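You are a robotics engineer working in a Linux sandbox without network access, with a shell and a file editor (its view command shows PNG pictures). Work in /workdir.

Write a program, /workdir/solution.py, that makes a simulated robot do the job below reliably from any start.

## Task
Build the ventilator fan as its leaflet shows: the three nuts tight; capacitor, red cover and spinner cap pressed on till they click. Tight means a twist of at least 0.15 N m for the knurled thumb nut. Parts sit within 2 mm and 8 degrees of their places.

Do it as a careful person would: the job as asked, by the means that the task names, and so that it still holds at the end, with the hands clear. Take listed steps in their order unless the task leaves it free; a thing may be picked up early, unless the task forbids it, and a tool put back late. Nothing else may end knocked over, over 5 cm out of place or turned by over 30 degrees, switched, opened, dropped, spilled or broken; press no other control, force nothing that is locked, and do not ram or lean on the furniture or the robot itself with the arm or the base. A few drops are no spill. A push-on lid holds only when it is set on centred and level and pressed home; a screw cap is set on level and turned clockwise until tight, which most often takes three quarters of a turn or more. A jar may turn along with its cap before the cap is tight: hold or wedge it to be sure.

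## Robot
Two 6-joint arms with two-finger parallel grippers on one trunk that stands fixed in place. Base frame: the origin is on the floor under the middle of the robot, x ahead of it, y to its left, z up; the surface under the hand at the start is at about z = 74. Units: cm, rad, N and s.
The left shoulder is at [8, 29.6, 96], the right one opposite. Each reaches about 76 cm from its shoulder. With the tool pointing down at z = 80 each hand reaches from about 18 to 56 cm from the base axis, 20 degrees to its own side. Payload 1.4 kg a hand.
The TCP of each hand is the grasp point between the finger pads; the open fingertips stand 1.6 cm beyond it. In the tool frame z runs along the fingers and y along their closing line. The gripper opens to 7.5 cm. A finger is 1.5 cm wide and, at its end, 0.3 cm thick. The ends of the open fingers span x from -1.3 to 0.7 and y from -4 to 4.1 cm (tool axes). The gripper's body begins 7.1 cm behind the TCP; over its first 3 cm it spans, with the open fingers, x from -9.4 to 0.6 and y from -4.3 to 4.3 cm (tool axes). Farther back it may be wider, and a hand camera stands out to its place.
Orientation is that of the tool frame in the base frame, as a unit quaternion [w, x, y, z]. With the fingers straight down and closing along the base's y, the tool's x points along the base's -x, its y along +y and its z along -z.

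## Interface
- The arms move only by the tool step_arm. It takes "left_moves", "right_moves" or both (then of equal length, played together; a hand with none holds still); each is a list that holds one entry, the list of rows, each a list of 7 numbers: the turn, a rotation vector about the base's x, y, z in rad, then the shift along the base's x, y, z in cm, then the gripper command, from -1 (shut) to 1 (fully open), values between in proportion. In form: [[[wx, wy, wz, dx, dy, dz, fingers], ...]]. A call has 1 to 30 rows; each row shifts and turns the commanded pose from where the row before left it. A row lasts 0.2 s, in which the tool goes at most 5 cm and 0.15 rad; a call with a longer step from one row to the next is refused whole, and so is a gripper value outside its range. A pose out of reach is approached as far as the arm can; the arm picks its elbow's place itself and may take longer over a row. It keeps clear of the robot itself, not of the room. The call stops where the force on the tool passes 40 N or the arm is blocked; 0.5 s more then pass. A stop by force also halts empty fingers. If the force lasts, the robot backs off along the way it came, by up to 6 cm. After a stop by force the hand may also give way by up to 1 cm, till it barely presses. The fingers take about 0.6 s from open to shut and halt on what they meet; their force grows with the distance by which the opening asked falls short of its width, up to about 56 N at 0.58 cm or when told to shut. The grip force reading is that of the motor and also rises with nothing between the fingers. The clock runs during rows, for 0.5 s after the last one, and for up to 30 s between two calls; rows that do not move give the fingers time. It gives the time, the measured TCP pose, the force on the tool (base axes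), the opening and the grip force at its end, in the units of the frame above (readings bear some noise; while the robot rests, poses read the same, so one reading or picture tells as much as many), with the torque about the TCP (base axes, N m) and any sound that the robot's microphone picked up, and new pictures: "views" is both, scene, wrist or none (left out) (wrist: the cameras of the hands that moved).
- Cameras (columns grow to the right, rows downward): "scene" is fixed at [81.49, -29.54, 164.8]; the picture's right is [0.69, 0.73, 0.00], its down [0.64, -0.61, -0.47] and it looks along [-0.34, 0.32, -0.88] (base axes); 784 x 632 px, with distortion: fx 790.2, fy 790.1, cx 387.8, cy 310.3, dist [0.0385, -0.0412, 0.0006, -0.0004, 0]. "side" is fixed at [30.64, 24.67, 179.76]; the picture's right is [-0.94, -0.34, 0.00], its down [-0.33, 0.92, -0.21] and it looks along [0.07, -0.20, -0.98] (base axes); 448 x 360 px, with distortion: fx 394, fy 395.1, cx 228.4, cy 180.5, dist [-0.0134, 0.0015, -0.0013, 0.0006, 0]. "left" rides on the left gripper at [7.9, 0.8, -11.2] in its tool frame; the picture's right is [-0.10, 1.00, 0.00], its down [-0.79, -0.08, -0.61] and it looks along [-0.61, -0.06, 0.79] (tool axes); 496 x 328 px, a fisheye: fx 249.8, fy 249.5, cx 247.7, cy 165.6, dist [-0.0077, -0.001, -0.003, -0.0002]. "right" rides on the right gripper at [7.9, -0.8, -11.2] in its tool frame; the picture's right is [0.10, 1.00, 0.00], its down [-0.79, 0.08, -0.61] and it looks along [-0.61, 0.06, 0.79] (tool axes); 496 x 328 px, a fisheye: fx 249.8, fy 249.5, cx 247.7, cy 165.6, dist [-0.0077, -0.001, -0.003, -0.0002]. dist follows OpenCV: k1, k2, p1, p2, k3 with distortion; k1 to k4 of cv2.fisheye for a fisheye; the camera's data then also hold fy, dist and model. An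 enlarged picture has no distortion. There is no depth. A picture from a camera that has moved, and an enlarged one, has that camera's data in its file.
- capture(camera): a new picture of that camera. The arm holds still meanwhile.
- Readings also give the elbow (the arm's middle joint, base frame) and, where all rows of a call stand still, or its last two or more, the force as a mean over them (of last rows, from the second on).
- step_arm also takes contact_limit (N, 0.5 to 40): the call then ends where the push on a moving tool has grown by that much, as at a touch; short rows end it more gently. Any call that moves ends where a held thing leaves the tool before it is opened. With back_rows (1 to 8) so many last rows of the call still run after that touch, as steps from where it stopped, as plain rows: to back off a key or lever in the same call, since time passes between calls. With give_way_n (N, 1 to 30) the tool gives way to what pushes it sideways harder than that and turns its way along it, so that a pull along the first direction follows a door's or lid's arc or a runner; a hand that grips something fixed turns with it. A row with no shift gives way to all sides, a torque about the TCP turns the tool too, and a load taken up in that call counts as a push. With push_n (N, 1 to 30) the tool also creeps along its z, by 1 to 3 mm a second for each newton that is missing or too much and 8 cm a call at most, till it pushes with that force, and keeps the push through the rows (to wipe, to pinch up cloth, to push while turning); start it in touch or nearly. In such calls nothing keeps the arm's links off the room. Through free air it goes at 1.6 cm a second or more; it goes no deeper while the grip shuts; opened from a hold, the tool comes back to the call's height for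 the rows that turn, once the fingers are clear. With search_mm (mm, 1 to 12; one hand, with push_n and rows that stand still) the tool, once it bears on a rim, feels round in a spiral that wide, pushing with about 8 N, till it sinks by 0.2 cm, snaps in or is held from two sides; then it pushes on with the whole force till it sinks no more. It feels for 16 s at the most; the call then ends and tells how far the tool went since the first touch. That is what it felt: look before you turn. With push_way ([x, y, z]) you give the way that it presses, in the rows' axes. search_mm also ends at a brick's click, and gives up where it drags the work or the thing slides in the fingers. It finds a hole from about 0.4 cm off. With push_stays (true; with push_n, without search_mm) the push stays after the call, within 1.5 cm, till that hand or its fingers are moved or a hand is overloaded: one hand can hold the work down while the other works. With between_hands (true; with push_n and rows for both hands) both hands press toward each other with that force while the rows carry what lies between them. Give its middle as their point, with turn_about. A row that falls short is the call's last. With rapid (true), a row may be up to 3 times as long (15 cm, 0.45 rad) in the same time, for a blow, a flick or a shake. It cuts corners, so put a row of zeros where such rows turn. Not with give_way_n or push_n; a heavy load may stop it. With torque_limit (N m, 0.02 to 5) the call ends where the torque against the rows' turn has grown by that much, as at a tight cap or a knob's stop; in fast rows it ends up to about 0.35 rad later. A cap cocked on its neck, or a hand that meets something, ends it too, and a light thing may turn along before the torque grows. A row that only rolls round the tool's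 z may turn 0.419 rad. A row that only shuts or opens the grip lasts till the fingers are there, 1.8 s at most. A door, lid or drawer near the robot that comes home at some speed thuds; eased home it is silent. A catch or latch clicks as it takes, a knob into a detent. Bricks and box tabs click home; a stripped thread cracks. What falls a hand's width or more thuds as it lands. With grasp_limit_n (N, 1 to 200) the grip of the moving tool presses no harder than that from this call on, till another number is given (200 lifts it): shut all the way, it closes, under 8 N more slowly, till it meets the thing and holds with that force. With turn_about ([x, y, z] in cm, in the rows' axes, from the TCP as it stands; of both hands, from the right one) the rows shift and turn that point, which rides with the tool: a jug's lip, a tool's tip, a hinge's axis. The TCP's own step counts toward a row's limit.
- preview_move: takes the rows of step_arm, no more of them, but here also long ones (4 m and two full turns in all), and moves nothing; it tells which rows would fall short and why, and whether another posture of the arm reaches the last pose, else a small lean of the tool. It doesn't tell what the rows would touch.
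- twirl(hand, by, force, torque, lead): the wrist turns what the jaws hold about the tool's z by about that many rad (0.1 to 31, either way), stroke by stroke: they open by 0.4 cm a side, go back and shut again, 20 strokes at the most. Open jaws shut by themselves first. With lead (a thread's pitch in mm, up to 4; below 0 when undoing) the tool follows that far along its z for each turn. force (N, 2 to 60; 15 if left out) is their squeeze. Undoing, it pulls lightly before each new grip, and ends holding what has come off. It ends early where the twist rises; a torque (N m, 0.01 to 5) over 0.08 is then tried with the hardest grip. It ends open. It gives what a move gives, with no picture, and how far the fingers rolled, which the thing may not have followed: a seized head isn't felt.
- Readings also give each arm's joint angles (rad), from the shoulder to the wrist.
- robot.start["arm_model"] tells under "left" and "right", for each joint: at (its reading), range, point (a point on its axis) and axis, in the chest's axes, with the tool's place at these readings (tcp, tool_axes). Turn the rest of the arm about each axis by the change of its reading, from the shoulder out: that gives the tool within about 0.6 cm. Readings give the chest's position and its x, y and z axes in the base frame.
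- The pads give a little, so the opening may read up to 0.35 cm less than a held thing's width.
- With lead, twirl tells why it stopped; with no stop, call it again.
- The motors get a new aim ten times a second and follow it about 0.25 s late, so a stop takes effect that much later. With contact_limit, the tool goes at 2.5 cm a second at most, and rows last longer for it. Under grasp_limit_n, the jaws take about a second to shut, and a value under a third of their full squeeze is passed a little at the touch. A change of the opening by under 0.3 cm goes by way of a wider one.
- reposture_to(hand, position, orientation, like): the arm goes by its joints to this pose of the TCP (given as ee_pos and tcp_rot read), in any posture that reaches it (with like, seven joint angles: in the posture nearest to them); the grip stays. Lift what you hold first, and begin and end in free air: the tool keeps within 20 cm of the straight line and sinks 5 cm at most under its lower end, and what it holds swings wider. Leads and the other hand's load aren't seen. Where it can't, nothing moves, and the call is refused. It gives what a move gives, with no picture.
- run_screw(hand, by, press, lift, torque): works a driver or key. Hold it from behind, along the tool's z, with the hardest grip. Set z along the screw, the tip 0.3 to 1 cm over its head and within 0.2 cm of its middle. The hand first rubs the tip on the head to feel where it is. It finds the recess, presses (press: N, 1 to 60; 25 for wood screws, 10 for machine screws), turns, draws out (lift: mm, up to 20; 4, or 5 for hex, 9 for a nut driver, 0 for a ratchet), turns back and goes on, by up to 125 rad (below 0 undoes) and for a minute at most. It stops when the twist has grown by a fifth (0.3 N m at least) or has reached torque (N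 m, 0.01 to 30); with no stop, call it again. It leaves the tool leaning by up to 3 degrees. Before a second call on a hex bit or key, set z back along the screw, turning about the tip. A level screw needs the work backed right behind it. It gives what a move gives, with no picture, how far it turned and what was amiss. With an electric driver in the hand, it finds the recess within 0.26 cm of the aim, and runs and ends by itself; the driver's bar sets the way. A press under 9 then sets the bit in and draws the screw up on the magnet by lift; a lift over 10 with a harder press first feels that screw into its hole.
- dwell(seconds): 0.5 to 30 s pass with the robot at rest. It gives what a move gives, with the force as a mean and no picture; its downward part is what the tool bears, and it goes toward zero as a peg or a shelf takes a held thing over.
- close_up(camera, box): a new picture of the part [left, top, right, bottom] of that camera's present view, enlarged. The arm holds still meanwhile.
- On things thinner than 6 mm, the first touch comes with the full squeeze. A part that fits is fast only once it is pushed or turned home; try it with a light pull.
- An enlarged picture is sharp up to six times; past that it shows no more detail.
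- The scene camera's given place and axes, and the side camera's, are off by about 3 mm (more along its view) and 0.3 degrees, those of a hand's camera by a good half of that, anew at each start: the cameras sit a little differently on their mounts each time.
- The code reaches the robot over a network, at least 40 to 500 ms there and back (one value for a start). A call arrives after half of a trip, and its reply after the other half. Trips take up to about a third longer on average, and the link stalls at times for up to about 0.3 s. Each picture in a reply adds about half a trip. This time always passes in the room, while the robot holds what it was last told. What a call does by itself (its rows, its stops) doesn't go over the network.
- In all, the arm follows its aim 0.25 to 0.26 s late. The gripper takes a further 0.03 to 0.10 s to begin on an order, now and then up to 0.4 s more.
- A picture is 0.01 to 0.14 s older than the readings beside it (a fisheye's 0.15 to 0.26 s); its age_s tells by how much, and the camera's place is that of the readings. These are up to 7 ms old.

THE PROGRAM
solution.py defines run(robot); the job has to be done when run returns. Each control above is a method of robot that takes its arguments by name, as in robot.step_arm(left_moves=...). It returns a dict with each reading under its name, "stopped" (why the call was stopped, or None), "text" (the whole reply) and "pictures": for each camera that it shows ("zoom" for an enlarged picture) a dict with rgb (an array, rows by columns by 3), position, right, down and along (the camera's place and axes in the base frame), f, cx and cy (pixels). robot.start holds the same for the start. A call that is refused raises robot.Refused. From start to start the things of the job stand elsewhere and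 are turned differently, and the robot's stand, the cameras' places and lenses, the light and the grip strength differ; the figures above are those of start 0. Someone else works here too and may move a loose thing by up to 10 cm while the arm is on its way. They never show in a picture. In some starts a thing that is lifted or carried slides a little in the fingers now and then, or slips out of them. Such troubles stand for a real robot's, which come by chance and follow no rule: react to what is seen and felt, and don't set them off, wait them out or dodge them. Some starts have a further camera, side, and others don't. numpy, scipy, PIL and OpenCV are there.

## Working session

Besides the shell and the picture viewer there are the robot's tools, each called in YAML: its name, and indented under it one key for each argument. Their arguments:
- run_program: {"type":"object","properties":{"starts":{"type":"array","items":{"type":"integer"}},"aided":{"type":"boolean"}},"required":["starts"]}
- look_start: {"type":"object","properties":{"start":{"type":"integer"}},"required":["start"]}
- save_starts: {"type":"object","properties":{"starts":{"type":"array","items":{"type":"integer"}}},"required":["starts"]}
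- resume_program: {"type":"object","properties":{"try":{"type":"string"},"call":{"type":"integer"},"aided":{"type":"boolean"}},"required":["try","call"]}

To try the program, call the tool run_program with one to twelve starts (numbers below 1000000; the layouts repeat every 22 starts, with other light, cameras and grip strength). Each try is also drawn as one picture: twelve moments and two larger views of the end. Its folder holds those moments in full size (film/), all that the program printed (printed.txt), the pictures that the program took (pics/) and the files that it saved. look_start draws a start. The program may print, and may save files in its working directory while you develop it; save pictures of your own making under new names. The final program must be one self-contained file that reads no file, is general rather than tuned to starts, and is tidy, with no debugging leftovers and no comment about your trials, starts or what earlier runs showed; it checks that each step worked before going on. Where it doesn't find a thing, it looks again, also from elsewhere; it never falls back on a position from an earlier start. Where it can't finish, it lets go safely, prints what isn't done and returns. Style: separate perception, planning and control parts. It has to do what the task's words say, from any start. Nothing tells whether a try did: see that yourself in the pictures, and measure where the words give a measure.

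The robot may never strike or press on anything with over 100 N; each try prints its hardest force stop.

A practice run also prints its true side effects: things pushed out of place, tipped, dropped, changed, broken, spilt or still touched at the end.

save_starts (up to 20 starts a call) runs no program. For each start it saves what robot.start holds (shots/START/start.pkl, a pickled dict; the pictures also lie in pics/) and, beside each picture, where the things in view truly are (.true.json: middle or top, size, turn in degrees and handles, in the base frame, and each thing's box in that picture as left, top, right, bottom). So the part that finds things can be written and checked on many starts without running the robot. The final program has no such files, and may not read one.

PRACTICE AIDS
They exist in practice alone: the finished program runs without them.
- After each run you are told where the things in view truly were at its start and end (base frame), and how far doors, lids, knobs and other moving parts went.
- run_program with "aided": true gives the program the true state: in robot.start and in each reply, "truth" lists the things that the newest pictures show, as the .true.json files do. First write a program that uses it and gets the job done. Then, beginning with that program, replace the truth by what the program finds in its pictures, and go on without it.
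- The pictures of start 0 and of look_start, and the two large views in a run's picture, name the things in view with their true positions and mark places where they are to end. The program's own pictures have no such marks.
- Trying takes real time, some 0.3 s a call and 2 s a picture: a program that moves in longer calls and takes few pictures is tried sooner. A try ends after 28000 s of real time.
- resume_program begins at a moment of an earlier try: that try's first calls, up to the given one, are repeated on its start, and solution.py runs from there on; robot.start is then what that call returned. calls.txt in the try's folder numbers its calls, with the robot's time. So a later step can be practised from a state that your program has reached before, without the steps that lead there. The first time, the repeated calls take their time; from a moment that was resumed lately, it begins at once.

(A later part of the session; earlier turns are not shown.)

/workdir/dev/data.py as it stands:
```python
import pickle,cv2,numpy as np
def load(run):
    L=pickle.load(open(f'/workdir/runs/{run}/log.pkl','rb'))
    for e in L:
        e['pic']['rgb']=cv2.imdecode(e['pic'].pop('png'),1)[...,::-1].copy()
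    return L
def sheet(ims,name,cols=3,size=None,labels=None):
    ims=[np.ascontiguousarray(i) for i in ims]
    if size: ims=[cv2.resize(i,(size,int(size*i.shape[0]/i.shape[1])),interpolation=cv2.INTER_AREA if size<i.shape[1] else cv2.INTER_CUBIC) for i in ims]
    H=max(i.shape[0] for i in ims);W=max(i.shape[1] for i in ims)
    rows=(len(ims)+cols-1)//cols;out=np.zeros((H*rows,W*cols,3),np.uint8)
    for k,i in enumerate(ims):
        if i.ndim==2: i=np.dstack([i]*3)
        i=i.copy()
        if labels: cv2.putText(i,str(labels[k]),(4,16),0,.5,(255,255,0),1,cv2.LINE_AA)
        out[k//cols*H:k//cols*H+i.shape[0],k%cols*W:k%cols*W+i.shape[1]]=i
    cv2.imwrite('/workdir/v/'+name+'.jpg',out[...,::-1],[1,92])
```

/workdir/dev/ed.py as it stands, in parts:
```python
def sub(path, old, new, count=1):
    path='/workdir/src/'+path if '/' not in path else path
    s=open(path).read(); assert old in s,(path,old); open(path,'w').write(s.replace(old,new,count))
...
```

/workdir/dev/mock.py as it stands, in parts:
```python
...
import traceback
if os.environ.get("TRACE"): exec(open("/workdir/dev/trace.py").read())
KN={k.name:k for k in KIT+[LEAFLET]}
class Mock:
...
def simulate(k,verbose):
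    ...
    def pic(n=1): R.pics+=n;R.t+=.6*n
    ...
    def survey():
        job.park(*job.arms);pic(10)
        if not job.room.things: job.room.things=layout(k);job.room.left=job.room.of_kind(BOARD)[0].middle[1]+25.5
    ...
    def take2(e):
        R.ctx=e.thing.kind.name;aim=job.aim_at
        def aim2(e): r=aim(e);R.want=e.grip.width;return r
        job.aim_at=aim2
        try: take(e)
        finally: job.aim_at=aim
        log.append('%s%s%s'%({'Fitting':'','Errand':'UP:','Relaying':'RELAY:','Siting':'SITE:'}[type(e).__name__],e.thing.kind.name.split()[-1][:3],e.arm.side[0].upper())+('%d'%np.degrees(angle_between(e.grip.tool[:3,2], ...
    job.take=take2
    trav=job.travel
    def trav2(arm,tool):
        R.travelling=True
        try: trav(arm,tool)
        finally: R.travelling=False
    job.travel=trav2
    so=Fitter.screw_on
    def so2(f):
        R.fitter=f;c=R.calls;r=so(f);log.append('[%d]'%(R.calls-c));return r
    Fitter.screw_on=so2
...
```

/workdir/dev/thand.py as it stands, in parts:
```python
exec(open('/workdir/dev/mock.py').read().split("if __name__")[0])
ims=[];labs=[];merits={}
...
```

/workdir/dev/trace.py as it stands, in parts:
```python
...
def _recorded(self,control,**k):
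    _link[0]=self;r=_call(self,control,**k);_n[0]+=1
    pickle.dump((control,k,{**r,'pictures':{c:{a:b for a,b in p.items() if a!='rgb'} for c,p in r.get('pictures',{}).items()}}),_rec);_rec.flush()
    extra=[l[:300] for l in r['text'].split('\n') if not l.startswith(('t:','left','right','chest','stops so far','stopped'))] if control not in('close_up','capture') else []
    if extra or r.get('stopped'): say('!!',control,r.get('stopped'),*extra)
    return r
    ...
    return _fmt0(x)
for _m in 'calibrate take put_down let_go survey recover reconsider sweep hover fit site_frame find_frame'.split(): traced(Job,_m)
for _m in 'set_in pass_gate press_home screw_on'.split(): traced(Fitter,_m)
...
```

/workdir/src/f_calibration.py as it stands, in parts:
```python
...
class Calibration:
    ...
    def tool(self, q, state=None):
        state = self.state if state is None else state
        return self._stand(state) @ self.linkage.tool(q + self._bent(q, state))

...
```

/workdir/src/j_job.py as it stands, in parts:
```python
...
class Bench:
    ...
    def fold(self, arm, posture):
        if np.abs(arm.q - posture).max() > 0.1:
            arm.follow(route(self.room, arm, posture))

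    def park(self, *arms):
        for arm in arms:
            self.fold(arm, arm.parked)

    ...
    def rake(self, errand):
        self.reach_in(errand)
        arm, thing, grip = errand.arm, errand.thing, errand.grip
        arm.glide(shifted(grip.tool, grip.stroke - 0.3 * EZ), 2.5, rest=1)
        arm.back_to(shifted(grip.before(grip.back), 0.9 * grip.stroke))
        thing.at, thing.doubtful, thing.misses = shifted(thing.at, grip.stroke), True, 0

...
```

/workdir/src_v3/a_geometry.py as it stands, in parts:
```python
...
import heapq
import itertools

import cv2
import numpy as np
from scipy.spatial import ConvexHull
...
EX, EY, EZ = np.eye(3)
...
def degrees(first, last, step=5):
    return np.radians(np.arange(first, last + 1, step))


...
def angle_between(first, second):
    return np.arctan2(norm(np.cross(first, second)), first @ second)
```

```bash
cd /workdir && cat src/d_parts.py src/f_calibration.py
```

```text
# ======================================================================================
# Models: the fan's parts. Each has its origin in the middle of its underside
# ======================================================================================

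STUDS = [4.8 * np.array([np.cos(a), np.sin(a)]) for a in np.radians([-90, 30, 150])]
CLIP, HOLDER, ROTOR_FOOT = (-6.2, -4.8), (5.8, -5.2), 1.13


def sleeve(bore, radius, low, high, colour, x=0.0, y=0.0, chamfer=0.0, **options):
    profile = [(bore, low), (radius, low), (radius, high), (bore, high)]
    if chamfer:
        profile[2:] = [(radius, high), (bore + chamfer, high), (bore, high - chamfer)]
    return Lathe(profile, colour, x, y, **options)


def ears(low, high, bore, colour):
    solids = []
    for x, y in STUDS:
        solids.append(sleeve(bore, 0.75, low, high, colour, x, y))
        solids.append(Box((1.2, 1.1, high - low), (0.8 * x, 0.8 * y, (low + high) / 2), colour,
                          np.arctan2(y, x), weight=0))
    return solids


class Kind:
    """What all things of one sort share.

    patch is what catches the eye: its colour, its width and the height of its middle. period is the turn
    about z after which they look the same (0 for any turn). bands are the places for the fingers: the
    width there, and from which height to which.
    """

    def __init__(self, name, solids, patch, period=0.0, bands=(), two_ended=False):
        self.name, self.solids, self.patch = name, solids, patch
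        self.period, self.bands, self.two_ended = period, bands, two_ended
        self.outline = Body(solids).outline()
        self.height, self.radius = self.outline[:, 2].max(), norm(self.outline[:, :2]).max()
        self.middle = EZ * self.height / 2
        self.cloud = np.vstack([solid.cloud() for solid in solids])


FRAME = Kind("frame", [
    Box((17, 15, 0.3), (0, 0, 0.55), "plate", bevel=0.08),
    Box((5.0, 1.6, 0.01), (0, 5.83, 0.705), "white"),
    Lathe([(2.75, 0.7), (3.34, 0.7), (3.34, 2.85), (3.03, 2.85), (3.03, 2.4), (2.75, 2.4)], "grey", blind=[0]),
    sleeve(1.54, 2.75, 0.7, 0.9, "grey", blind=[0, 1]),
    Lathe([(1.21, 0.7), (1.54, 0.7), (1.54, 1.79), (1.29, 1.79), (1.21, 1.71)], "grey", blind=[0, 1]),
    sleeve(0.58, 1.21, 0.7, 1.2, "grey", blind=[0, 1]),
    sleeve(1.28, 1.53, 0.7, 2.1, "black", *CLIP, chamfer=0.13),
    Box((3.18, 2.2, 0.97), (*HOLDER, 1.185), "brown", bevel=0.03),
    Box((2.48, 1.3, 0.01), (*HOLDER, 1.675), "brown"),
    *ears(0.7, 1.4, 0.0, "grey"),
    *(Lathe([(0, 1.4), (0.22, 1.4), (0.22, 6.55), (0.1, 6.7), (0, 6.7)], "steel", *stud) for stud in STUDS),
    sleeve(0, 0.5, 0, 0.4, "grey", weight=0),
], ("grey", 6.7, 1.8), 2 * np.pi, [(6.7, 1.3, 2.85)])
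BOARD = Kind("board", [
    Box((27.05, 16.25, 1.2), (0, 0, 0.6), "wood", bevel=0.1),
    sleeve(0.48, 1.58, 1.2, 2.05, "brown", 10.5),
    *(sleeve(0, 0.2, 1.2, 2.7, "steel", 5.1, y) for y in (-5.4, 0, 5.4)),
    *(sleeve(0, 0.22, 1.2, 1.7, "steel", *at) for at in ((-5.7, -5.4), (-5.7, 0), (-5.7, 5.4), (-0.3, 5.4))),
], ("wood", 20, 1.0), 2 * np.pi)
LEAFLET = Kind("leaflet", [
    Sheet([(0, -21, 0), (0, 21, 0), (15.3, 21, 25.7), (15.3, -21, 25.7), (0, -21, 0)], "white"),
    Sheet([(0, -21, 0), (19.5, -21, 0), (19.5, 21, 0), (0, 21, 0)], "white"),
], ("white", 35, 13), 2 * np.pi)
CAPACITOR = Kind("capacitor", [
    Lathe([(0, 0), (1.26, 0), (1.26, 2.1), (1.26, 3.9), (1.26, 4.83), (1.12, 5.0), (0, 5.0)],
          ["white", "blank", "print", "white", "white", "white", "white"], blind=[2, 3]),
], ("white", 3.2, 2.5), bands=[(2.5, 2.2, 4.8)])
FUSE = Kind("fuse carrier", [
    Box((2.4, 1.2, 2.0), (0, 0, 1.0), "blank", bevel=0.1),
    Box((1.7, 0.8, 0.1), (0, 0, 1.95), "print", weight=0),
], ("white", 2.2, 1.0), np.pi, [((2.4, 1.2), 0.85, 2.0)])
COVER = Kind("red cover", [
    Box((3.9, 2.9, 3.1), (0, 0, 1.55), "red", bevel=0.25),
], ("red", 4.0, 1.55), np.pi, [((3.9, 2.9), 1.0, 2.9)])
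TUBE = Kind("tube", [
    sleeve(0.27, 0.6, 0, 4.0, "black", chamfer=0.08),
], ("black", 2.0, 2.0), bands=[(1.2, 1.5, 4.0)], two_ended=True)
BEARING = Kind("bearing", [
    Lathe([(0.42, 0), (0.6, 0), (0.95, 0), (1.2, 0), (1.2, 0.75), (1.15, 0.8), (0.95, 0.8), (0.6, 0.8), (0.47, 0.8),
           (0.42, 0.75)], ["steel", "red", "steel", "steel", "steel", "steel", "red", "steel", "steel", "steel"]),
], ("red", 2.2, 0.7), bands=[(2.4, 0.3, 0.8)], two_ended=True)
STATOR = Kind("stator", [
    sleeve(1.75, 3.0, 0.78, 3.02, "steel"),
    Lathe([(1.9, 3.05), (2.6, 3.05), (2.61, 3.44), (2.5, 3.7), (2.25, 3.8), (2.0, 3.7), (1.89, 3.44)], "copper",
          smooth=range(7), blind=[0, 1]),
    sleeve(1.9, 2.6, 0, 0.75, "copper", weight=0),
], ("copper", 6.0, 3.2), bands=[(6.0, 1.6, 3.0)], two_ended=True)
ROTOR = Kind("rotor", [
    sleeve(0, 0.39, 0, 1.46, "steel", blind=[2]),
    sleeve(0, 1.636, 1.46, 3.47, "steel"),
    sleeve(0, 0.39, 3.47, 6.27, "steel"),
    Lathe([(0, 6.27), (0.288, 6.27), (0.288, 9.9), (0.2, 10), (0, 10)], "steel"),
], ("steel", 3.3, 2.5), bands=[(0.78, 4.7, 6.2), (0.58, 6.7, 9.8)])
SPACER = Kind("nylon spacer", [
    sleeve(0.42, 0.75, 0, 1.0, "white", chamfer=0.06),
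], ("white", 1.5, 0.5), bands=[(1.5, 0.25, 1.0)], two_ended=True)
SHIELD = Kind("end shield", [
    sleeve(1.2, 3.35, 0, 1.57, "grey", blind=[0, 3]),
    sleeve(0.57, 1.58, 1.57, 2.75, "grey", blind=[0]),
    *ears(1.25, 1.6, 0.28, "grey"),
], ("grey", 6.7, 1.3), 2 * np.pi / 3, [(3.16, 1.8, 2.75)])
NUT = Kind("nut", [
    Lathe([(0.26, 0), (0.7, 0), (0.7, 0.48), (1.063, 0.48), (1.063, 1.4), (0.29, 1.4), (0.26, 1.37)], "brass"),
], ("brass", 2.2, 0.9), bands=[(2.16, 0.48, 1.4)])
COLLAR = Kind("collar", [
    sleeve(0.315, 0.9, 0, 0.9, "orange", chamfer=0.05),
], ("orange", 1.8, 0.5), bands=[(1.8, 0.2, 0.9)], two_ended=True)
BLADE = [(1.3, -0.58, 0.25), (3.73, -1.73, 0.25), (4.95, -2.12, 0.25), (5.83, -1.6, 0.25), (6.2, 0, 0.7),
         (5.83, 1.6, 1.15), (4.95, 2.12, 1.15), (3.73, 1.73, 1.15), (1.3, 0.58, 1.15)]
PROPELLER = Kind("propeller", [
    Lathe([(0.31, 0), (1.49, 0), (1.49, 2.12), (1.41, 2.2), (0.31, 2.2)], "teal"),
    *(Sheet(carry(upright(0, 0, 0, k * 2 * np.pi / 5), BLADE), "teal") for k in range(5)),
], ("teal", 11.0, 0.9), 2 * np.pi / 5, [(3.0, 1.35, 2.2)])
CAP = Kind("spinner cap", [
    Lathe([(0.3, 0.08), (0.38, 0), (1.1, 0), (1.1, 1.18), (0.92, 1.58), (0.42, 2.02), (0, 2.02), (0, 0.7), (0.3, 0.7)],
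          "white", smooth=[0, 3, 4, 5], blind=[8]),
], ("white", 2.2, 0.9), bands=[(2.2, 0.25, 1.18)])


class Thing(Body):
    """One thing in the room.

    error is how far off its place may be, and rival another pose that would have looked the same.
    fitted are the parts that it bears; misses counts the failed tries to take it.
    """

    def __init__(self, kind, at, error=0.6):
        super().__init__(kind.solids, at)
        self.kind, self.error, self.fitted = kind, error, []
        self.rival, self.doubtful, self.misses = None, False, 0

    @property
    def middle(self):
        return carry(self.at, self.kind.middle)

    @property
    def tilt(self):
        return angle_between(self.at[:3, 2], EZ)

    def outline(self):
        return carry(self.at, self.kind.outline)

    def end_for_end(self):
        """The pose in which the thing would lie the other way round."""
        across = EY if abs(self.at[2, 1]) > 0.7 else EX
        return self.at @ turned(np.eye(4), np.pi * across, self.kind.middle)

    def move_to(self, at):
        for part in self.fitted:
            part.at = at @ inverse(self.at) @ part.at
        self.at = at


class Step:
    """A part's place on the frame.

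    gates are its heights where it meets what guides it in. leans are those that the hand may have, short is
    how far over its seat the fingers may leave it, and rim the opening at which they can press on its top.
    """

    def __init__(self, kind, place, gates, rim, period=0.0, leans=(0.0,), short=0.0, on_shaft=False, clicks=False):
        self.kind, self.place, self.gates = kind, pose(None, place), [gate - place[2] for gate in gates]
        self.rim, self.period, self.leans, self.short = rim, period, leans, short
        self.on_shaft, self.clicks = on_shaft, clicks
        self.fitter, self.done = None, False


def leaflet():
    foot, shoulder, tip = ROTOR_FOOT, ROTOR_FOOT + 6.27, ROTOR_FOOT + 10
    return [
        Step(CAPACITOR, (*CLIP, 0.8), [2.1], 0.6, clicks=True),
        Step(FUSE, (*HOLDER, 1.1), [1.67], 0.2, np.pi),
        Step(COVER, (*HOLDER, 0.7), [3.1, 1.67], 1.0, np.pi, clicks=True),
        *(Step(TUBE, (*stud, 1.4), [6.7], 0.7, short=0.5) for stud in STUDS),
        Step(BEARING, (0, 0, 1.2), [1.79], 1.5, short=0.5),
        Step(STATOR, (0, 0, 1.62), [2.85, 2.07], 4.3),
        Step(ROTOR, (0, 0, foot), [3.98, 3.2, 2.0], 0.1, leans=degrees(-35, 55)),
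        Step(SPACER, (0, 0, foot + 3.47), [tip, shoulder], 1.0, short=1.0, on_shaft=True),
        Step(BEARING, (0, 0, foot + 4.47), [tip, shoulder], 1.5, short=0.5, on_shaft=True),
        Step(SHIELD, (0, 0, 4.17), [tip - 1.4, 5.45], 2.0, 2 * np.pi / 3, on_shaft=True),
        *(Step(NUT, (*stud, 5.77), [6.7], 1.2) for stud in STUDS),
        Step(COLLAR, (0, 0, shoulder), [tip], 1.0, short=0.5, on_shaft=True),
        Step(PROPELLER, (0, 0, shoulder + 0.9), [tip], 1.6, on_shaft=True),
        Step(CAP, (0, 0, shoulder + 3.1), [tip], 0.9, on_shaft=True, clicks=True),
    ]


KIT = [BOARD, FRAME] + [step.kind for step in leaflet()]


# ======================================================================================
# Perception: where a hand truly is
# ======================================================================================

class Calibration:
    """Learns from the hand's pictures how the true hand lies off its readings (a Kalman filter).

    The state: joint offsets, sag of the level joints, the base's error, the camera mount's error,
    and the error in the pose of the thing last seen. midlines are the places along the tool's y at which
    held things have shown the middle between the fingers to be.
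    """

    OFFSETS, SAG, BASE, MOUNT, THING = slice(0, 6), slice(6, 9), slice(9, 15), slice(15, 21), slice(21, 27)

    def __init__(self, linkage, mount):
        self.linkage, self.mount = linkage, mount
        self.state = np.zeros(27)
        self.state[self.SAG] = 0.002
        self.spread = np.diag(np.square([0.05] * 6 + [0.0015] * 3 + [1.0, 1.0, 0.15] + [0.002] * 3
                                        + [0.15] * 3 + [0.003] * 3 + [1] * 6))
        self.last_seen, self.midlines = None, []

    def _bent(self, q, state):
        return state[self.OFFSETS] + np.r_[0, state[self.SAG] * self.linkage.loads(q), 0, 0]

    def _stand(self, state):
        return nudged(pose(None, self.linkage.base), state[self.BASE]) @ pose(None, -self.linkage.base)

    def tool(self, q, state=None):
        state = self.state if state is None else state
        return self._stand(state) @ self.linkage.tool(q + self._bent(q, state))

    def lens(self, state=None):
        """The camera's pose in the tool's frame."""
        return nudged(self.mount, (self.state if state is None else state)[self.MOUNT])

    def readings(self, tool, margin=0.02):
        """The joint readings at which the true tool has a pose; None if it is out of reach."""
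        true = self.linkage.joints(inverse(self._stand(self.state)) @ tool)
        if true is None or limit_margin(true) < margin:
            return None
        q = true - self._bent(true - self.state[self.OFFSETS], self.state)
        return q if limit_margin(q) >= margin else None

    def _as_seen(self, q, state):
        """The last seen thing's pose from the camera."""
        return inverse(self.tool(q, state) @ self.lens(state)) @ nudged(self.last_seen, state[self.THING])

    def _slopes(self, q, state, camera):
        here = camera @ self._as_seen(q, state)
        return here, np.column_stack([offset_between(here, camera @ self._as_seen(q, state + 1e-5 * step)) / 1e-5
                                      for step in np.eye(len(state))])

    def regard(self, at, spread):
        """Makes a thing the subject of the next pictures."""
        self.last_seen, self.state[self.THING] = at, 0
        self.spread[self.THING], self.spread[:, self.THING] = 0, 0
        self.spread[self.THING, self.THING] = spread

    def expect(self, q, noise):
        """The camera's pose, where the subject should appear, and the spread of that."""
        camera = self.tool(q) @ self.lens()
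        here, slopes = self._slopes(q, self.state, camera)
        return camera, here, slopes @ self.spread @ slopes.T + noise

    def learn(self, q, camera, fit, noise):
        """Takes in where the subject did appear, and gives its pose."""
        state = self.state
        for _ in range(3):
            here, slopes = self._slopes(q, state, camera)
            expected = slopes @ self.spread @ slopes.T + noise
            gain = self.spread @ slopes.T @ np.linalg.inv(expected)
            state = self.state + gain @ (offset_between(here, fit.at) + slopes @ (state - self.state))
        kept = np.eye(len(state)) - gain @ slopes
        self.state, self.spread = state, kept @ self.spread @ kept.T + gain @ (noise + fit.spread) @ gain.T
        return nudged(self.last_seen, state[self.THING])


def resting_spread(thing):
    """How a thing at rest may lie off its pose."""
    error, spin = thing.error, 0.3 * thing.error if thing.kind.period else 1e-3
    if thing.tilt < 0.1:
        return spread_of([error, error, 0.06], [0.002, 0.002, spin / max(1, thing.kind.radius / 2)])
    pivot = thing.middle - thing.at[:3, 3]
    if abs(thing.tilt - np.pi / 2) < 0.1:
        return spread_of([error, error, 0.08], [0.02, 0.02, 0.15], pivot=pivot)
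    return spread_of([error, error, 0.25], 0.2, pivot=pivot)


def model_noise(thing, eye):
    """The error that a model's own flaws leave in a fitted pose."""
    sight = thing.middle - eye
    flaw = 0.015 / max(thing.kind.radius, thing.kind.height / 3)
    axes = rot(swing(EZ, unit(sight)))
    return spread_of([0.02, 0.02, flaw * norm(sight)], flaw, axes, thing.middle - thing.at[:3, 3])


def locate(calibration, shot, thing, opening, others, least, again):
    """Corrects a thing's pose, and the calibration, from a hand's picture. It tells whether the thing is there."""
    picture, q = shot
    if thing.rival is not None:
        thing.at = max((thing.at, thing.rival), key=lambda at: sight(
            calibration, shot, Body(thing.solids, at), resting_spread(thing), opening, others).score)
        thing.rival = None
    if not again:
        calibration.regard(thing.at, resting_spread(thing))
    noise = model_noise(thing, picture["position"]) + again * spread_of(0.06, 0.002)
    camera, expected, spread = calibration.expect(q, noise)
    others = [gripper_body(calibration.tool(q), opening), *others]
    fit = search_pose(View(picture, camera), Body(thing.solids, expected), spread, others)
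    offset = offset_between(expected, fit.at)
    if fit.score < least or fit.share < 0.15 or offset @ np.linalg.solve(spread, offset) > 40:
        return False
    thing.move_to(calibration.learn(q, camera, fit, noise))
    thing.error = 0.25
    return True


def sight(calibration, shot, body, spread, opening, others):
    """Fits a body to a hand's picture and leaves the calibration as it is."""
    picture, q = shot
    tool = calibration.tool(q)
    return search_pose(View(picture, tool @ calibration.lens()), body, spread, [gripper_body(tool, opening), *others])


def locate_held(calibration, shot, thing, hold, centre, opening, others):
    """The tool's pose in the frame of the thing that it holds; None if the picture does not show it.

    centre is a point of the thing that lies midway between the fingers. The shaded side of a white thing
    looks like a finger, so such a thing is taken to lie where others did.
    """
    tool, white = calibration.tool(shot[1]), thing.kind.patch[0] == "white"
    expected = tool @ inverse(hold)
    expected = shifted(expected, tool[:3, 1] * (np.median(calibration.midlines or 0) - carry(inverse(hold), centre)[1]))
    pinch, across = carry(tool, EZ) - expected[:3, 3], 0.003 if white and calibration.midlines else 0.1
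    fits = []
    for slide in (1, 3.5):
        spread = spread_of([0.15 * slide, across, 0.15 * slide], [0.01, 0.06 * slide, 0.01], tool[:3, :3], pinch)
        fits.append(sight(calibration, shot, Body(thing.solids, expected), spread, opening, others))
        if fits[0].score > 0.35:
            break
    fit = fits[-1] if fits[-1].score > 1.25 * fits[0].score else fits[0]
    if fit.score > 0.3 and not white:
        calibration.midlines.append(carry(inverse(tool) @ fit.at, centre)[1])
    return inverse(fit.at) @ tool if fit.score > 0.17 else None
```

```bash
cd /workdir && cat src/g_finding.py; cat dev/lib.py
```

```text
# ======================================================================================
# Perception: finding things anywhere in a picture
# ======================================================================================

WORKPLACE = np.array([[17.0, -49.0], [82.0, 52.0]])

# For each material its brightness, redness and blueness against the table's, and how far they vary.
# Some have a second look: in glare, or where they mirror the board.
GLARE = (0.9, 0.06, 0.06), (0.2, 0.09, 0.09)
PALETTE = {
    "table": [((0.0, 0.005, 0.0), (0.2, 0.03, 0.03))],
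    "plate": [((0.22, 0.0, 0.03), (0.3, 0.035, 0.03))],
    "wood": [((0.1, 0.36, -0.33), (0.35, 0.07, 0.09))],
    "grey": [((0.45, 0.1, 0.05), (0.35, 0.03, 0.035)), GLARE],
    "steel": [((0.05, 0.11, 0.03), (0.5, 0.04, 0.05)), ((0.1, 0.2, -0.05), (0.3, 0.04, 0.05)), GLARE],
    "white": [((0.65, 0.12, 0.02), (0.33, 0.045, 0.055)), GLARE],
    "black": [((-0.9, 0.1, 0.03), (0.3, 0.08, 0.08)), ((-0.65, 0.3, -0.13), (0.22, 0.07, 0.08))],
    "brown": [((-0.45, 0.3, -0.04), (0.35, 0.08, 0.08))],
    "red": [((-0.15, 1.05, 0.03), (0.4, 0.33, 0.09))],
    "copper": [((-0.15, 0.62, -0.45), (0.4, 0.13, 0.17))],
    "orange": [((-0.05, 0.66, -0.68), (0.4, 0.1, 0.18))],
    "brass": [((-0.2, 0.3, -0.77), (0.4, 0.07, 0.17))],
    "teal": [((0.12, -0.62, 0.13), (0.35, 0.18, 0.06))],
}


def stitched(whole, tiles, zoom=2.7):
    """One enlarged picture from tiles, each brought to the exposure of the whole picture."""
    size = tuple(int(zoom * side) for side in whole["rgb"].shape[1::-1])
    result = {**whole, "rgb": np.zeros((size[1], size[0], 3), np.uint8)}
    result.update({key: zoom * whole[key] for key in ("f", "cx", "cy")})
    for tile in tiles:
        def mapping(target):
            scale = target["f"] / tile["f"]
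            return np.array([[scale, 0, target["cx"] - scale * tile["cx"]],
                             [0, scale, target["cy"] - scale * tile["cy"]]])
        same = cv2.warpAffine(whole["rgb"], mapping(whole), tile["rgb"].shape[1::-1], flags=cv2.WARP_INVERSE_MAP)
        pair = np.array([image[::6, ::6].reshape(-1, 3) for image in (same, tile["rgb"])], float)
        pair = pair[:, ((pair > 25) & (pair < 235)).all((0, 2))]
        gain = np.median(pair[0] / pair[1], 0) if pair.size else np.ones(3)
        cv2.warpAffine(cv2.transform(tile["rgb"], np.diag(gain)), mapping(result), size, result["rgb"],
                       cv2.INTER_LINEAR, cv2.BORDER_TRANSPARENT)
    return result


def in_workplace(points):
    return ((points[..., :2] > WORKPLACE[0]) & (points[..., :2] < WORKPLACE[1])).all(-1)


def pixel_grid(low, high, count):
    return np.stack(np.meshgrid(*np.linspace(low, high, count).T), -1).reshape(-1, 2)


def attitudes(kind, tilts):
    """The turns that a thing may have at these tilts, in steps fine enough for a fit to start from."""
    stride = np.clip(0.6 / max(kind.radius, kind.height / 2), 0.1, 0.5)
    for tilt in tilts:
        if tilt % 180 == 0:
            spins, yaws = [0], np.arange(0, max(kind.period, stride), stride)
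        else:
            spins, yaws = [0, np.pi / 2] if kind.period else [0], np.arange(0, 2 * np.pi, stride)
        if tilt <= 90 or not kind.two_ended:
            for spin, yaw in itertools.product(spins, yaws):
                yield rot(yaw * EZ) @ rot(np.radians(tilt) * EX) @ rot(spin * EZ)


class Finder:
    """Looks for things in one view: first for patches of their colour, then for their edges.

    For a hand's view, hand is the gripper. That camera also sees things from their shaded side.
    """

    def __init__(self, view, room, hand=None):
        self.view, self.room, self.hiding = view, room, [hand] if hand else []
        self.latitude = np.float32([2.0, 1.2, 1.2] if hand else [1, 1, 1])
        self.scale = view.scale(view.at_height(view.size / 2, TABLE))
        self.shrink = min(1.0, 9 / self.scale)
        small = cv2.resize(view.rgb, None, fx=self.shrink, fy=self.shrink, interpolation=cv2.INTER_AREA)
        self.hues = cv2.transform(np.log(small + np.float32(12)), np.array([[1 / 3] * 3, [1, -1, 0], [0, -1, 1]]))
        self.hues -= self.table_hue()
        self.hues[..., 0] -= self.lighting()
        self.likeness = functools.cache(self._likeness)

    def sample(self, image, pixels):
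        places = np.clip((pixels + 0.5) * self.shrink, 0, np.array(image.shape[1::-1]) - 1).astype(int)
        return image[places[:, 1], places[:, 0]]

    def known(self, rays):
        """Distance along each ray to the known thing that it meets first, and the colour there."""
        depth, colours = np.full(len(rays), np.inf), np.full(len(rays), "table", object)
        for body in self.room.things + self.hiding:
            distance, colour = body.cast(self.view.eye, rays)
            nearer = distance < depth
            depth[nearer], colours[nearer] = distance[nearer], colour[nearer]
        return depth, colours

    def table_hue(self):
        pixels = pixel_grid([0, 0], self.view.size - 1, 70)
        x, y, _ = self.view.at_height(pixels, TABLE).T
        colours = self.known(self.view.rays(pixels))[1]
        plain = np.isin(colours, ["table", "plate", "wood"])
        inner = plain & (x > 24) & (x < 68) & (np.abs(y) < 40)
        chosen = inner if inner.sum() > 200 else plain
        hues = self.sample(self.hues, pixels[chosen]) - [PALETTE[colour][0][0] for colour in colours[chosen]]
        typical = np.abs(hues - np.median(hues, 0))[:, 1:].max(1)
        return np.median(hues[typical <= np.median(typical)], 0)

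    def lighting(self):
        """How much brighter than elsewhere the table is round each pixel."""
        coarse = cv2.resize(self.hues, None, fx=0.125, fy=0.125, interpolation=cv2.INTER_NEAREST)
        table = np.float32((np.abs(coarse) < [0.7, 0.05, 0.04]).all(-1))
        total, weight = (cv2.GaussianBlur(image, (0, 0), 3.0) for image in (table * coarse[..., 0], table))
        return cv2.resize(total / (weight + 0.02), self.hues.shape[1::-1])

    def _likeness(self, colour):
        """From 0 to 1 for each pixel: how much it looks like a material."""
        if colour in ("print", "blank"):
            white = cv2.morphologyEx(self.likeness("white"), cv2.MORPH_CLOSE, np.ones((5, 5)))
            ink = cv2.morphologyEx(self.hues[..., 0], cv2.MORPH_BLACKHAT, np.ones((5, 5))) > 0.12
            inked = np.minimum(6 * cv2.GaussianBlur(cv2.erode(white, np.ones((3, 3))) * ink, (0, 0), 2.0), 1)
            return white * (0.3 + 0.7 * (inked if colour == "print" else 1 - inked))
        latitude = 1 if colour in ("table", "plate") else self.latitude
        misses = np.min([np.square((self.hues - middle) / (tolerance * latitude)).sum(-1)
                         for middle, tolerance in np.float32(PALETTE[colour])], 0)
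        likeness = 1 / (1 + (misses / 5) ** 3)
        return likeness if colour in ("table", "plate") else likeness * (1 - self.likeness("table"))

    def patches(self, kind, count):
        """The pixels at which the patches most like a kind's lie."""
        colour, width, height = kind.patch
        coarse = min(1.0, 8 / (width * self.scale * self.shrink))
        likeness = cv2.resize(self.likeness(colour), None, fx=coarse, fy=coarse, interpolation=cv2.INTER_AREA)
        size = width * self.scale * self.shrink * coarse
        blobs = cv2.GaussianBlur(likeness, (0, 0), 0.33 * size) - cv2.GaussianBlur(likeness, (0, 0), 0.8 * size)
        rows, columns = np.nonzero((blobs >= cv2.dilate(blobs, np.ones((5, 5)))) & (blobs > 0.04))
        pixels = (np.stack([columns, rows], 1)[np.argsort(-blobs[rows, columns])] + 0.5) / (coarse * self.shrink) - 0.5
        pixels = pixels[in_workplace(self.view.at_height(pixels, TABLE + height))]
        return [pixel for pixel in pixels if not self.explained(pixel, kind) and self.on_table(pixel, width)][:count]

    def explained(self, pixel, kind):
        """Whether most of a patch's colour belongs to things that are known already."""
        colour, width, _ = kind.patch
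        pixels = pixel_grid(pixel - 0.45 * width * self.scale, pixel + 0.45 * width * self.scale, 7)
        likeness = self.sample(self.likeness(colour), pixels)
        colours = self.known(self.view.rays(pixels))[1]
        return likeness @ np.isin(colours, ["table", "wood", "plate", "brown"]) < 0.4 * likeness.sum()

    def on_table(self, pixel, width):
        """Whether a patch has the table or the board round it, as the leaflet's drawings have not."""
        angles = np.linspace(0, 2 * np.pi, 40)[:, None]
        ring = pixel + (0.6 * width + 1.5) * self.scale * np.hstack([np.cos(angles), np.sin(angles)])
        grounds = [self.sample(self.likeness(colour), ring) for colour in ("table", "wood", "plate")]
        return np.max(grounds, 0).mean() > 0.25

    def colour_score(self, thing):
        """From 0 to 1: how well the picture shows the colours that a thing would have."""
        corners = self.view.project(thing.outline())
        pixels = pixel_grid(corners.min(0), corners.max(0), 22)
        pixels = pixels[self.view.shows(pixels)]
        rays = self.view.rays(pixels)
        depth, colours = thing.cast(self.view.eye, rays)
        colours[depth >= self.known(rays)[0]] = ""
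        shown = [(self.sample(self.likeness(colour), pixels[colours == colour])) for colour in set(colours) - {""}]
        return sum(v.mean() * len(v) ** 0.5 for v in shown) / (sum(len(v) ** 0.5 for v in shown) + 1e-9)

    def starts(self, kind, pixel, turn):
        """The poses with this turn in which a thing would rest with its patch at a pixel."""
        patch, foot = turn[:, 2] * kind.patch[2], (kind.outline @ turn[2]).min()
        for level in {self.room.support(self.view.at_height(pixel, TABLE + z)) for z in (0, 2, 4)}:
            yield pose(turn, self.view.at_height(pixel, level - foot + patch[2]) - patch)

    def steadiness(self, thing):
        """From 0 to 1: how likely a thing is to lie so. It needs something under it, and room."""
        corners = thing.outline()
        lowest = corners[corners[:, 2] < corners[:, 2].min() + 0.15].mean(0)
        gap = min([other.distance(np.vstack([corners, thing.middle])).min() for other in self.room.things] + [9])
        if abs(self.room.support(lowest) - lowest[2]) > 0.45 or gap < -0.4:
            return 0.0
        if thing.tilt < 0.1:
            return 1.0
        propped = gap < 0.3 and lowest[2] < TABLE + 0.4 and thing.kind.height < 2 * thing.kind.radius
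        return 0.8 if abs(thing.tilt - np.pi / 2) < 0.12 else 0.7 if propped or thing.tilt > 3.04 else 0.5

    def best_pose(self, kind, pixel, tilts):
        """The likeliest pose of a thing at a patch, and its merit."""
        scale = self.view.scale(self.view.at_height(pixel, TABLE))
        leeway = 0.5 + 0.15 * max(kind.patch[1], 1.5 * kind.height)
        view = self.view.around(pixel, (np.hypot(kind.radius, kind.height) + 0.5 + leeway) * scale, 360)
        reach = leeway * scale * view.f / self.view.f
        others = [body for body in self.room.things if self.near(body, pixel, kind)] + self.hiding
        guesses = []
        for turn in attitudes(kind, tilts):
            for at in self.starts(kind, pixel, turn):
                edges = Edges(view, Body(kind.solids, at), others)
                if len(edges.points) > 8:
                    (score, shift), = edges.best_shifts(at, reach)
                    middle = carry(at, kind.middle)
                    at = shifted(at, view.at_height(view.project(middle) + shift, middle[2]) - middle)
                    guesses.append((score * edges.share ** 0.3, Thing(kind, at)))
        guesses = sorted(guesses, key=lambda guess: -guess[0])[:24]
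        guesses = sorted(guesses, key=lambda guess: -guess[0] * self.colour_score(guess[1]))
        best, best_merit = None, 0.0
        for _, thing in guesses[:3 if len(tilts) == 1 else 6]:
            for radius in (8, 3):
                fit = fit_pose(view, thing, resting_spread(thing), others, radius)
                thing.at = fit.at
            merit = fit.score * fit.share ** 0.3 * self.colour_score(thing) * self.steadiness(thing)
            if merit > best_merit:
                best, best_merit = thing, merit
        return best, best_merit

    def near(self, thing, pixel, kind):
        away = thing.middle - self.view.eye
        size = sum(np.hypot(k.radius, k.height) for k in (kind, thing.kind))
        return norm(np.cross(away, self.view.rays(pixel))) < size

    def rival(self, thing):
        """The pose on the other side of the board's edge that would look the same, if there is one."""
        foot = thing.outline()[:, 2].min()
        for level in {self.room.support(thing.middle + shift) for shift in pixel_grid([-2, -2], [2, 2], 3) @ [EX, EY]}:
            if abs(level - foot) > 0.6:
                middle = self.view.at_height(self.view.project(thing.middle), thing.middle[2] + level - foot)
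                return shifted(thing.at, middle - thing.middle)
        return None

    def find(self, wanted, tilts, least, spare):
        """Adds to the room the missing things of the wanted kinds that show with at least this merit."""
        wanted = [kind for kind in self.room.missing() if kind in wanted]
        finds = [(*self.best_pose(kind, pixel, tilts), pixel) for kind in dict.fromkeys(wanted)
                 for pixel in self.patches(kind, wanted.count(kind) + spare)]
        for thing, merit, pixel in sorted(finds, key=lambda find: -find[1]):
            if merit < least or thing.kind not in wanted or self.room.is_ruled_out(thing):
                continue
            if not self.explained(pixel, thing.kind) and self.steadiness(thing):
                wanted.remove(thing.kind)
                thing.rival = self.rival(thing) if thing.kind.radius < 4 else None
                thing.doubtful = thing.kind is not BOARD and (merit < 0.25 or thing.tilt > 0.1 or thing.kind is CAP)
                self.room.things.append(thing)

    def find_surroundings(self):
        """The wall runs along the board's left. The leaflet stands behind the board and to its right."""
        board, = self.room.of_kind(BOARD)
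        at = shifted(upright(*board.at[:2, 3], TABLE), (21, -24, 0))
        view = self.view.around(self.view.project(carry(at, LEAFLET.middle)), 45 * self.scale, 500)
        fit = search_pose(view, Body(LEAFLET.solids, at), spread_of([2.5, 3.5, 0.05], [0.002, 0.002, 0.03]))
        self.room.things.append(Thing(LEAFLET, fit.at if fit.score > 0.2 else at))
        self.room.left = board.middle[1] + 25.5

    def find_missing(self, kinds=tuple(KIT)):
        """Large things first, as they hide others; then clear cases before faint and slanting ones."""
        kinds = set(kinds)
        self.find(kinds & {BOARD, FRAME}, [0], 0.15, 2)
        if self.room.of_kind(BOARD) and not self.room.of_kind(LEAFLET):
            self.find_surroundings()
        parts = kinds - {BOARD, FRAME}
        self.find(parts & {PROPELLER, SHIELD, STATOR}, [0], 0.25, 2)
        if not self.hiding:
            self.find(parts - {FUSE, CAP}, [0], 0.33, 10)
        self.find(parts, [0, 90, 180], 0.18, 5)
        self.find(parts, [30, 60, 120, 150], 0.16, 1)


def frame_in_scene(view, frame, error):
    """The pose at which the scene camera shows the frame, if that is about so far from where it is thought."""
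    view = view.around(view.project(frame.middle), (14 + 3 * error) * view.scale(frame.middle), 500)
    spread = spread_of([error, error, 0.05], [0.002, 0.002, 0.04])
    solids = [Body(part.solids, part.at) for part in frame.fitted if error < 2]
    fits = [search_pose(view, Body(frame.solids, frame.at @ upright(0, 0, 0, yaw)), spread, solids)
            for yaw in ([0] if error < 2 else degrees(-60, 60, 6))]
    fit = max(fits, key=lambda fit: fit.score)
    return fit.at if fit.score > 0.15 else None
import glob,sys
sys.path.insert(0,'/workdir/dev')
for _f in sorted(glob.glob('/workdir/src/*.py')): exec(compile(open(_f).read(),_f,'exec'))
from data import *
import json,time,os
np.set_printoptions(precision=2,suppress=True,linewidth=170,legacy='1.25')
KINDS={'frame':FRAME,'tube':TUBE,'bearing':BEARING,'stator':STATOR,'rotor':ROTOR,'spacer':SPACER,'shield':SHIELD,'collar':COLLAR,'propeller':PROPELLER,'carrier':FUSE,'nut':NUT}
def true_things(tr):
    return [Thing(KINDS[t['name'].split()[-1]],upright(*t['centre'][:2],t['foot_top_z'][0],np.radians(t['yaw']))) for t in tr if t['name'].split()[-1] in KINDS]
def shot(st): return json.load(open(f'/workdir/shots/{st%22}/pics/000_scene.true.json'))['things']
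def draw(view,bodies,others=(),crop=True,up=2):
    im=cv2.resize(view.rgb,None,fx=up,fy=up,interpolation=cv2.INTER_CUBIC) if up!=1 else view.rgb.copy();allp=[]
    for b in bodies:
        e=Edges(view,b,others);_,px,_=e.in_picture(b.at);allp.append(px)
        for p,w in zip(px,e.weights): cv2.circle(im,tuple(np.round(((p+.5)*up-.5)*16).astype(int).tolist()),12,(0,255,0) if w>.6 else (255,0,255),-1,cv2.LINE_AA,4)
    px=np.vstack(allp) if allp else []
    if crop and len(px):
        c=(px.min(0)+px.max(0))/2*up;h=((px.max(0)-px.min(0)).max()/2+15)*up
        im=cv2.getRectSubPix(im,(int(2*h),int(2*h)),tuple(c))
    return im
RUNS={**{k:'005_start%d'%k for k in (0,2,3,4,10,17)},**{k:'011_start%d'%k for k in (1,6,7,11,14,15,18,19)}}
def mosaic(k):
    L=load(RUNS[k]);return stitched([e for e in L if e['tag']=='full'][0]['pic'],[e['pic'] for e in L if e['tag']=='tile'])
def crop(view,point,half):
    c=view.project(point);h=int(half*view.scale(point));lo=np.clip(np.round(c).astype(int)-h,0,view.size-8);hi=np.clip(lo+2*h,0,view.size)
    return View(dict(rgb=np.ascontiguousarray(view.rgb[lo[1]:hi[1],lo[0]:hi[0]]),f=view.f,cx=view.centre[0]-lo[0],cy=view.centre[1]-lo[1]),view.at)
import pickle
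def mos(k): return View({**pickle.load(open('/workdir/dev/mos%d.pkl'%k,'rb')),'rgb':cv2.imread('/workdir/dev/mos%d.png'%k)[...,::-1].copy()})
def pic(path):
    j=json.load(open(path+'.json'));j=j.get('camera',j) if isinstance(j.get('camera'),dict) else j
    return {**j,'rgb':cv2.imread(path+'.png')[...,::-1].copy()}
def survey_mosaic(run,which=0):
    fs=sorted(glob.glob('/workdir/runs/%s/pics/*_scene.png'%run))[1:];n=int(os.path.basename(fs[which])[:3])
    return stitched(pic(fs[which][:-4]),[pic('/workdir/runs/%s/pics/%03d_zoom'%(run,n+i)) for i in range(1,10)])
def save_mos(k,m):
    cv2.imwrite('/workdir/dev/mos%d.png'%k,m['rgb'][...,::-1]);pickle.dump({a:b for a,b in m.items() if a!='rgb'},open('/workdir/dev/mos%d.pkl'%k,'wb'))
```

```bash
cd /workdir && export OPENBLAS_NUM_THREADS=1 && python - <<'E'
exec(open('dev/ed.py').read())
sub('src/a_geometry.py','import itertools\n\n','import itertools\nfrom functools import partial\n\n')
s=open('dev/mock.py').read()
s=s.replace("{'Fitting':'','Errand':'UP:','Relaying':'RELAY:','Siting':'SITE:'}","{'Fitting':'','Errand':'UP:','Moving':'MOVE:','Tipping':'TIP:','Siting':'SITE:'}")
s=s.replace("job.park(*job.arms);pic(10)","[job.fold(a,a.out_of_view) for a in job.arms];pic(10)")
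s=s.replace("    trav=job.travel\n","    rake=job.rake\n    def rake2(e): rake(e);log.append('RAKE:%s%s%d%s'%(e.thing.kind.name.split()[-1][:3],e.arm.side[0].upper(),np.degrees(angle_between(e.grip.tool[:3,2],-EZ)),e.grip.stroke.round(0)))\n    job.rake=rake2\n    trav=job.travel\n")
open('dev/mock.py','w').write(s)
s=open('dev/trace.py').read()
s=s.replace("'calibrate take put_down","'calibrate take rake put_down")
s=s.replace("if not l.startswith(('t:','left','right','chest','stops so far','stopped'))]","if 'out of reach' in l or not l.startswith(('t:','left','right','chest','stops so far','stopped'))]")
open('dev/trace.py','w').write(s)
E
cat dev/ed.py; tail -c 100 src/f_calibration.py | xxd | tail -2
(timeout 550 python dev/mock.py 0 1 2 3 4 5 6 7 8 9 > /tmp/m1.txt 2>&1 & timeout 550 python dev/mock.py 10 11 12 13 14 15 16 17 18 19 > /tmp/m2.txt 2>&1; wait); cat /tmp/m1.txt /tmp/m2.txt | cut -c1-520
```

```text
def sub(path, old, new, count=1):
    path='/workdir/src/'+path if '/' not in path else path
    s=open(path).read(); assert old in s,(path,old); open(path,'w').write(s.replace(old,new,count))
def between(path, a, b, new):
    path='/workdir/src/'+path if '/' not in path else path
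    s=open(path).read(); i=s.index(a); j=s.index(b,i) if b else len(s); open(path,'w').write(s[:i]+new+s[j:])
G,H,I,J,D,F,E_='g_finding.py','h_planning.py','i_arm.py','j_job.py','d_parts.py','f_calibration.py','e_fitting.py'
0 t1154 calls 496 pics 174 cpu 32  SITE:fraL[37.  0.] capL carR covR tubL tubL tubL beaL staR rotL34 spaL beaL shiR nutL [41] nutL [41] UP:nutL40 nutL [46] colL UP:proR50 proR UP:capL29(4.0) capL 
1 t1197 calls 512 pics 176 cpu 38  UP:capR UP:nutL SITE:fraR[33.  0.] capR carL UP:covR44 covR tubL tubL UP:tubL20 tubL UP:beaL44 beaL staR rotL spaR shiR nutL [41] nutL [43] nutR [42] colL UP:proR45 proR capL ['HIT bearing -0.4']
2 t1289 calls 576 pics 192 cpu 43  UP:beaL SITE:fraR9[33. -8.] UP:carR34(4.1) carR covR tubR tubL UP:tubL19 tubL beaL staR rotL UP:spaL39 spaL beaL shiR nutL [87] nutL [42] nutL [44] UP:colL19 colL UP:proR40 proR UP:capL34 capR 
3 t1356 calls 594 pics 206 cpu 49  UP:nutR SITE:fraR[33.  0.] MOVE:capL UP:capL55 capL carL covR tubL UP:tubR19 tubR UP:tubL34 tubL beaL staR MOVE:rotL9 rotL54 UP:spaR19 spaR beaL UP:shiR20 shiR nutL [41] nutR [41] UP:nutL40 nutL [43] UP:colR49 colR UP:proR40 proR capL ['HIT tube -0.4', 'HIT tube -1.0', 'HIT tube -1.6', 'HIT tube -2.0']
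4 t1164 calls 503 pics 173 cpu 30  SITE:fraL[35. -4.] UP:capL19 capL carL covR tubR tubR tubR beaL staR rotL44 spaR beaL UP:shiR20 shiR nutR [41] nutL [49] nutL [44] colL UP:proR39 proR capL 
5 t916 calls 385 pics 132 cpu 28  UP:beaR SITE:fraR[33.  0.] UP:capL44 capL UP:carL25 carL covR tubL UP:tubL29 tubL UP:tubL44 tubL beaL staR nutR [41] nutL [41] nutL [41] 
6 t1176 calls 506 pics 176 cpu 27  SITE:fraL[33.  0.] capL carL covR tubR tubL UP:tubL34 tubL beaL staR rotL29 spaL UP:beaR45 beaR shiR nutL [43] nutL [41] UP:nutL20 nutL [42] colL UP:proR25 proR capL(3.7) 
7 t1211 calls 529 pics 182 cpu 28  UP:beaR SITE:fraR[33.  0.] capL UP:carL30 carL covR tubL tubL tubL beaL staR rotL spaL beaR UP:shiR20 shiR nutL [41] nutL [41] UP:nutL34 nutL [44] colL UP:proR40 proR UP:capR20 capR 
8 t1259 calls 559 pics 192 cpu 31  SITE:fraR[37. -4.] UP:capR19 capR UP:carL20 carL covR tubL tubL tubL beaR UP:staR staR rotL UP:spaL45 spaL beaL shiR nutL [50] nutR [51] UP:nutL29 nutL [43] UP:colL25 colL UP:proR40 proR capL 
9 t1314 calls 571 pics 196 cpu 28  UP:nutR UP:capR UP:beaL SITE:fraR[33.  0.] UP:capL29 capL UP:carR55 carR covR tubL UP:tubR54 tubR UP:tubL39 tubL beaL staR rotL spaR beaL shiR nutR [42] nutL [41] UP:nutL39 nutL [43] colL UP:proR40 proR capR ['HIT capacitor -0.1']
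Setback: no way to take the collar.
Setback: no way to take the collar.
Setback: no way to take the collar.
Setback: no way to take the collar.
Setback: no way to take the collar.
Setback: no way to take the collar.
Setback: no way to take the collar.
Setback: no way to take the collar.
Setback: no way to take the collar.
Setback: no way to take the collar.
10 t1122 calls 482 pics 162 cpu 312 UNDONE ['collar'] SITE:fraR10[33.  0.] capL MOVE:carL9 UP:carL54 carL covR tubL UP:tubL20 tubL UP:tubL24 tubL beaL staR rotL UP:spaL spaL UP:beaL44 beaL shiR nutL [41] nutL [41] nutL [44] ['HIT frame -0.0', 'LIMIT fuse carrier [-0.28  1.19  0.96  1']
11 t1235 calls 532 pics 184 cpu 25  UP:beaR SITE:fraR[33. -4.] capL MOVE:carL40(4.4) UP:carR34 carR covR tubL tubL UP:tubL29 tubL beaR staR rotL spaR beaL shiR nutL [41] nutL [41] UP:nutL39 nutL [43] colL UP:proR40 proR capL 
12 t1217 calls 533 pics 185 cpu 26  UP:staR SITE:fraL14[35.  0.] MOVE:capL39(3.7) UP:capR54 capR UP:carL44 carL covR tubL tubL tubL beaL staR rotL spaL beaL shiR nutR [41] nutL [45] nutL [41] UP:colL24 colL UP:proR50 proR capL 
Setback: no way to take the spinner cap.
Setback: no way to take the spinner cap.
Setback: no way to take the spinner cap.
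Setback: no way to take the spinner cap.
Setback: no way to take the spinner cap.
Setback: no way to take the spinner cap.
Setback: no way to take the spinner cap.
Setback: no way to take the spinner cap.
Setback: no way to take the spinner cap.
Setback: no way to take the spinner cap.
13 t1379 calls 627 pics 213 cpu 48 UNDONE ['spinner cap'] UP:tubR UP:beaR SITE:fraR[31.  4.] RAKE:capL54[-4. -2. -0.] MOVE:capL24 UP:capL34 capL UP:carL19 carL UP:covR29 covR tubR tubL UP:tubL24 tubL beaR UP:staR staR rotR UP:spaL34 spaL UP:beaL54 beaL shiR nutL [77] nutL [41] UP:nutR34 nutR [41] colL UP:proR40 proR ['HIT frame -0.6', 'HIT frame -1.2', 'HIT frame -1.4', 'HIT capacitor -0.1']
14 t1169 calls 504 pics 175 cpu 27  SITE:fraR[33. -4.] capL UP:carL44 carL covR tubL tubL UP:tubL45 tubL UP:beaL19 beaL staR rotL spaR shiR nutL [41] UP:nutL40 nutL [44] RAKE:nutL29[-4.  1. -0.] nutL [41] colL UP:proR30 proR capR bash: xxd: command not found
```

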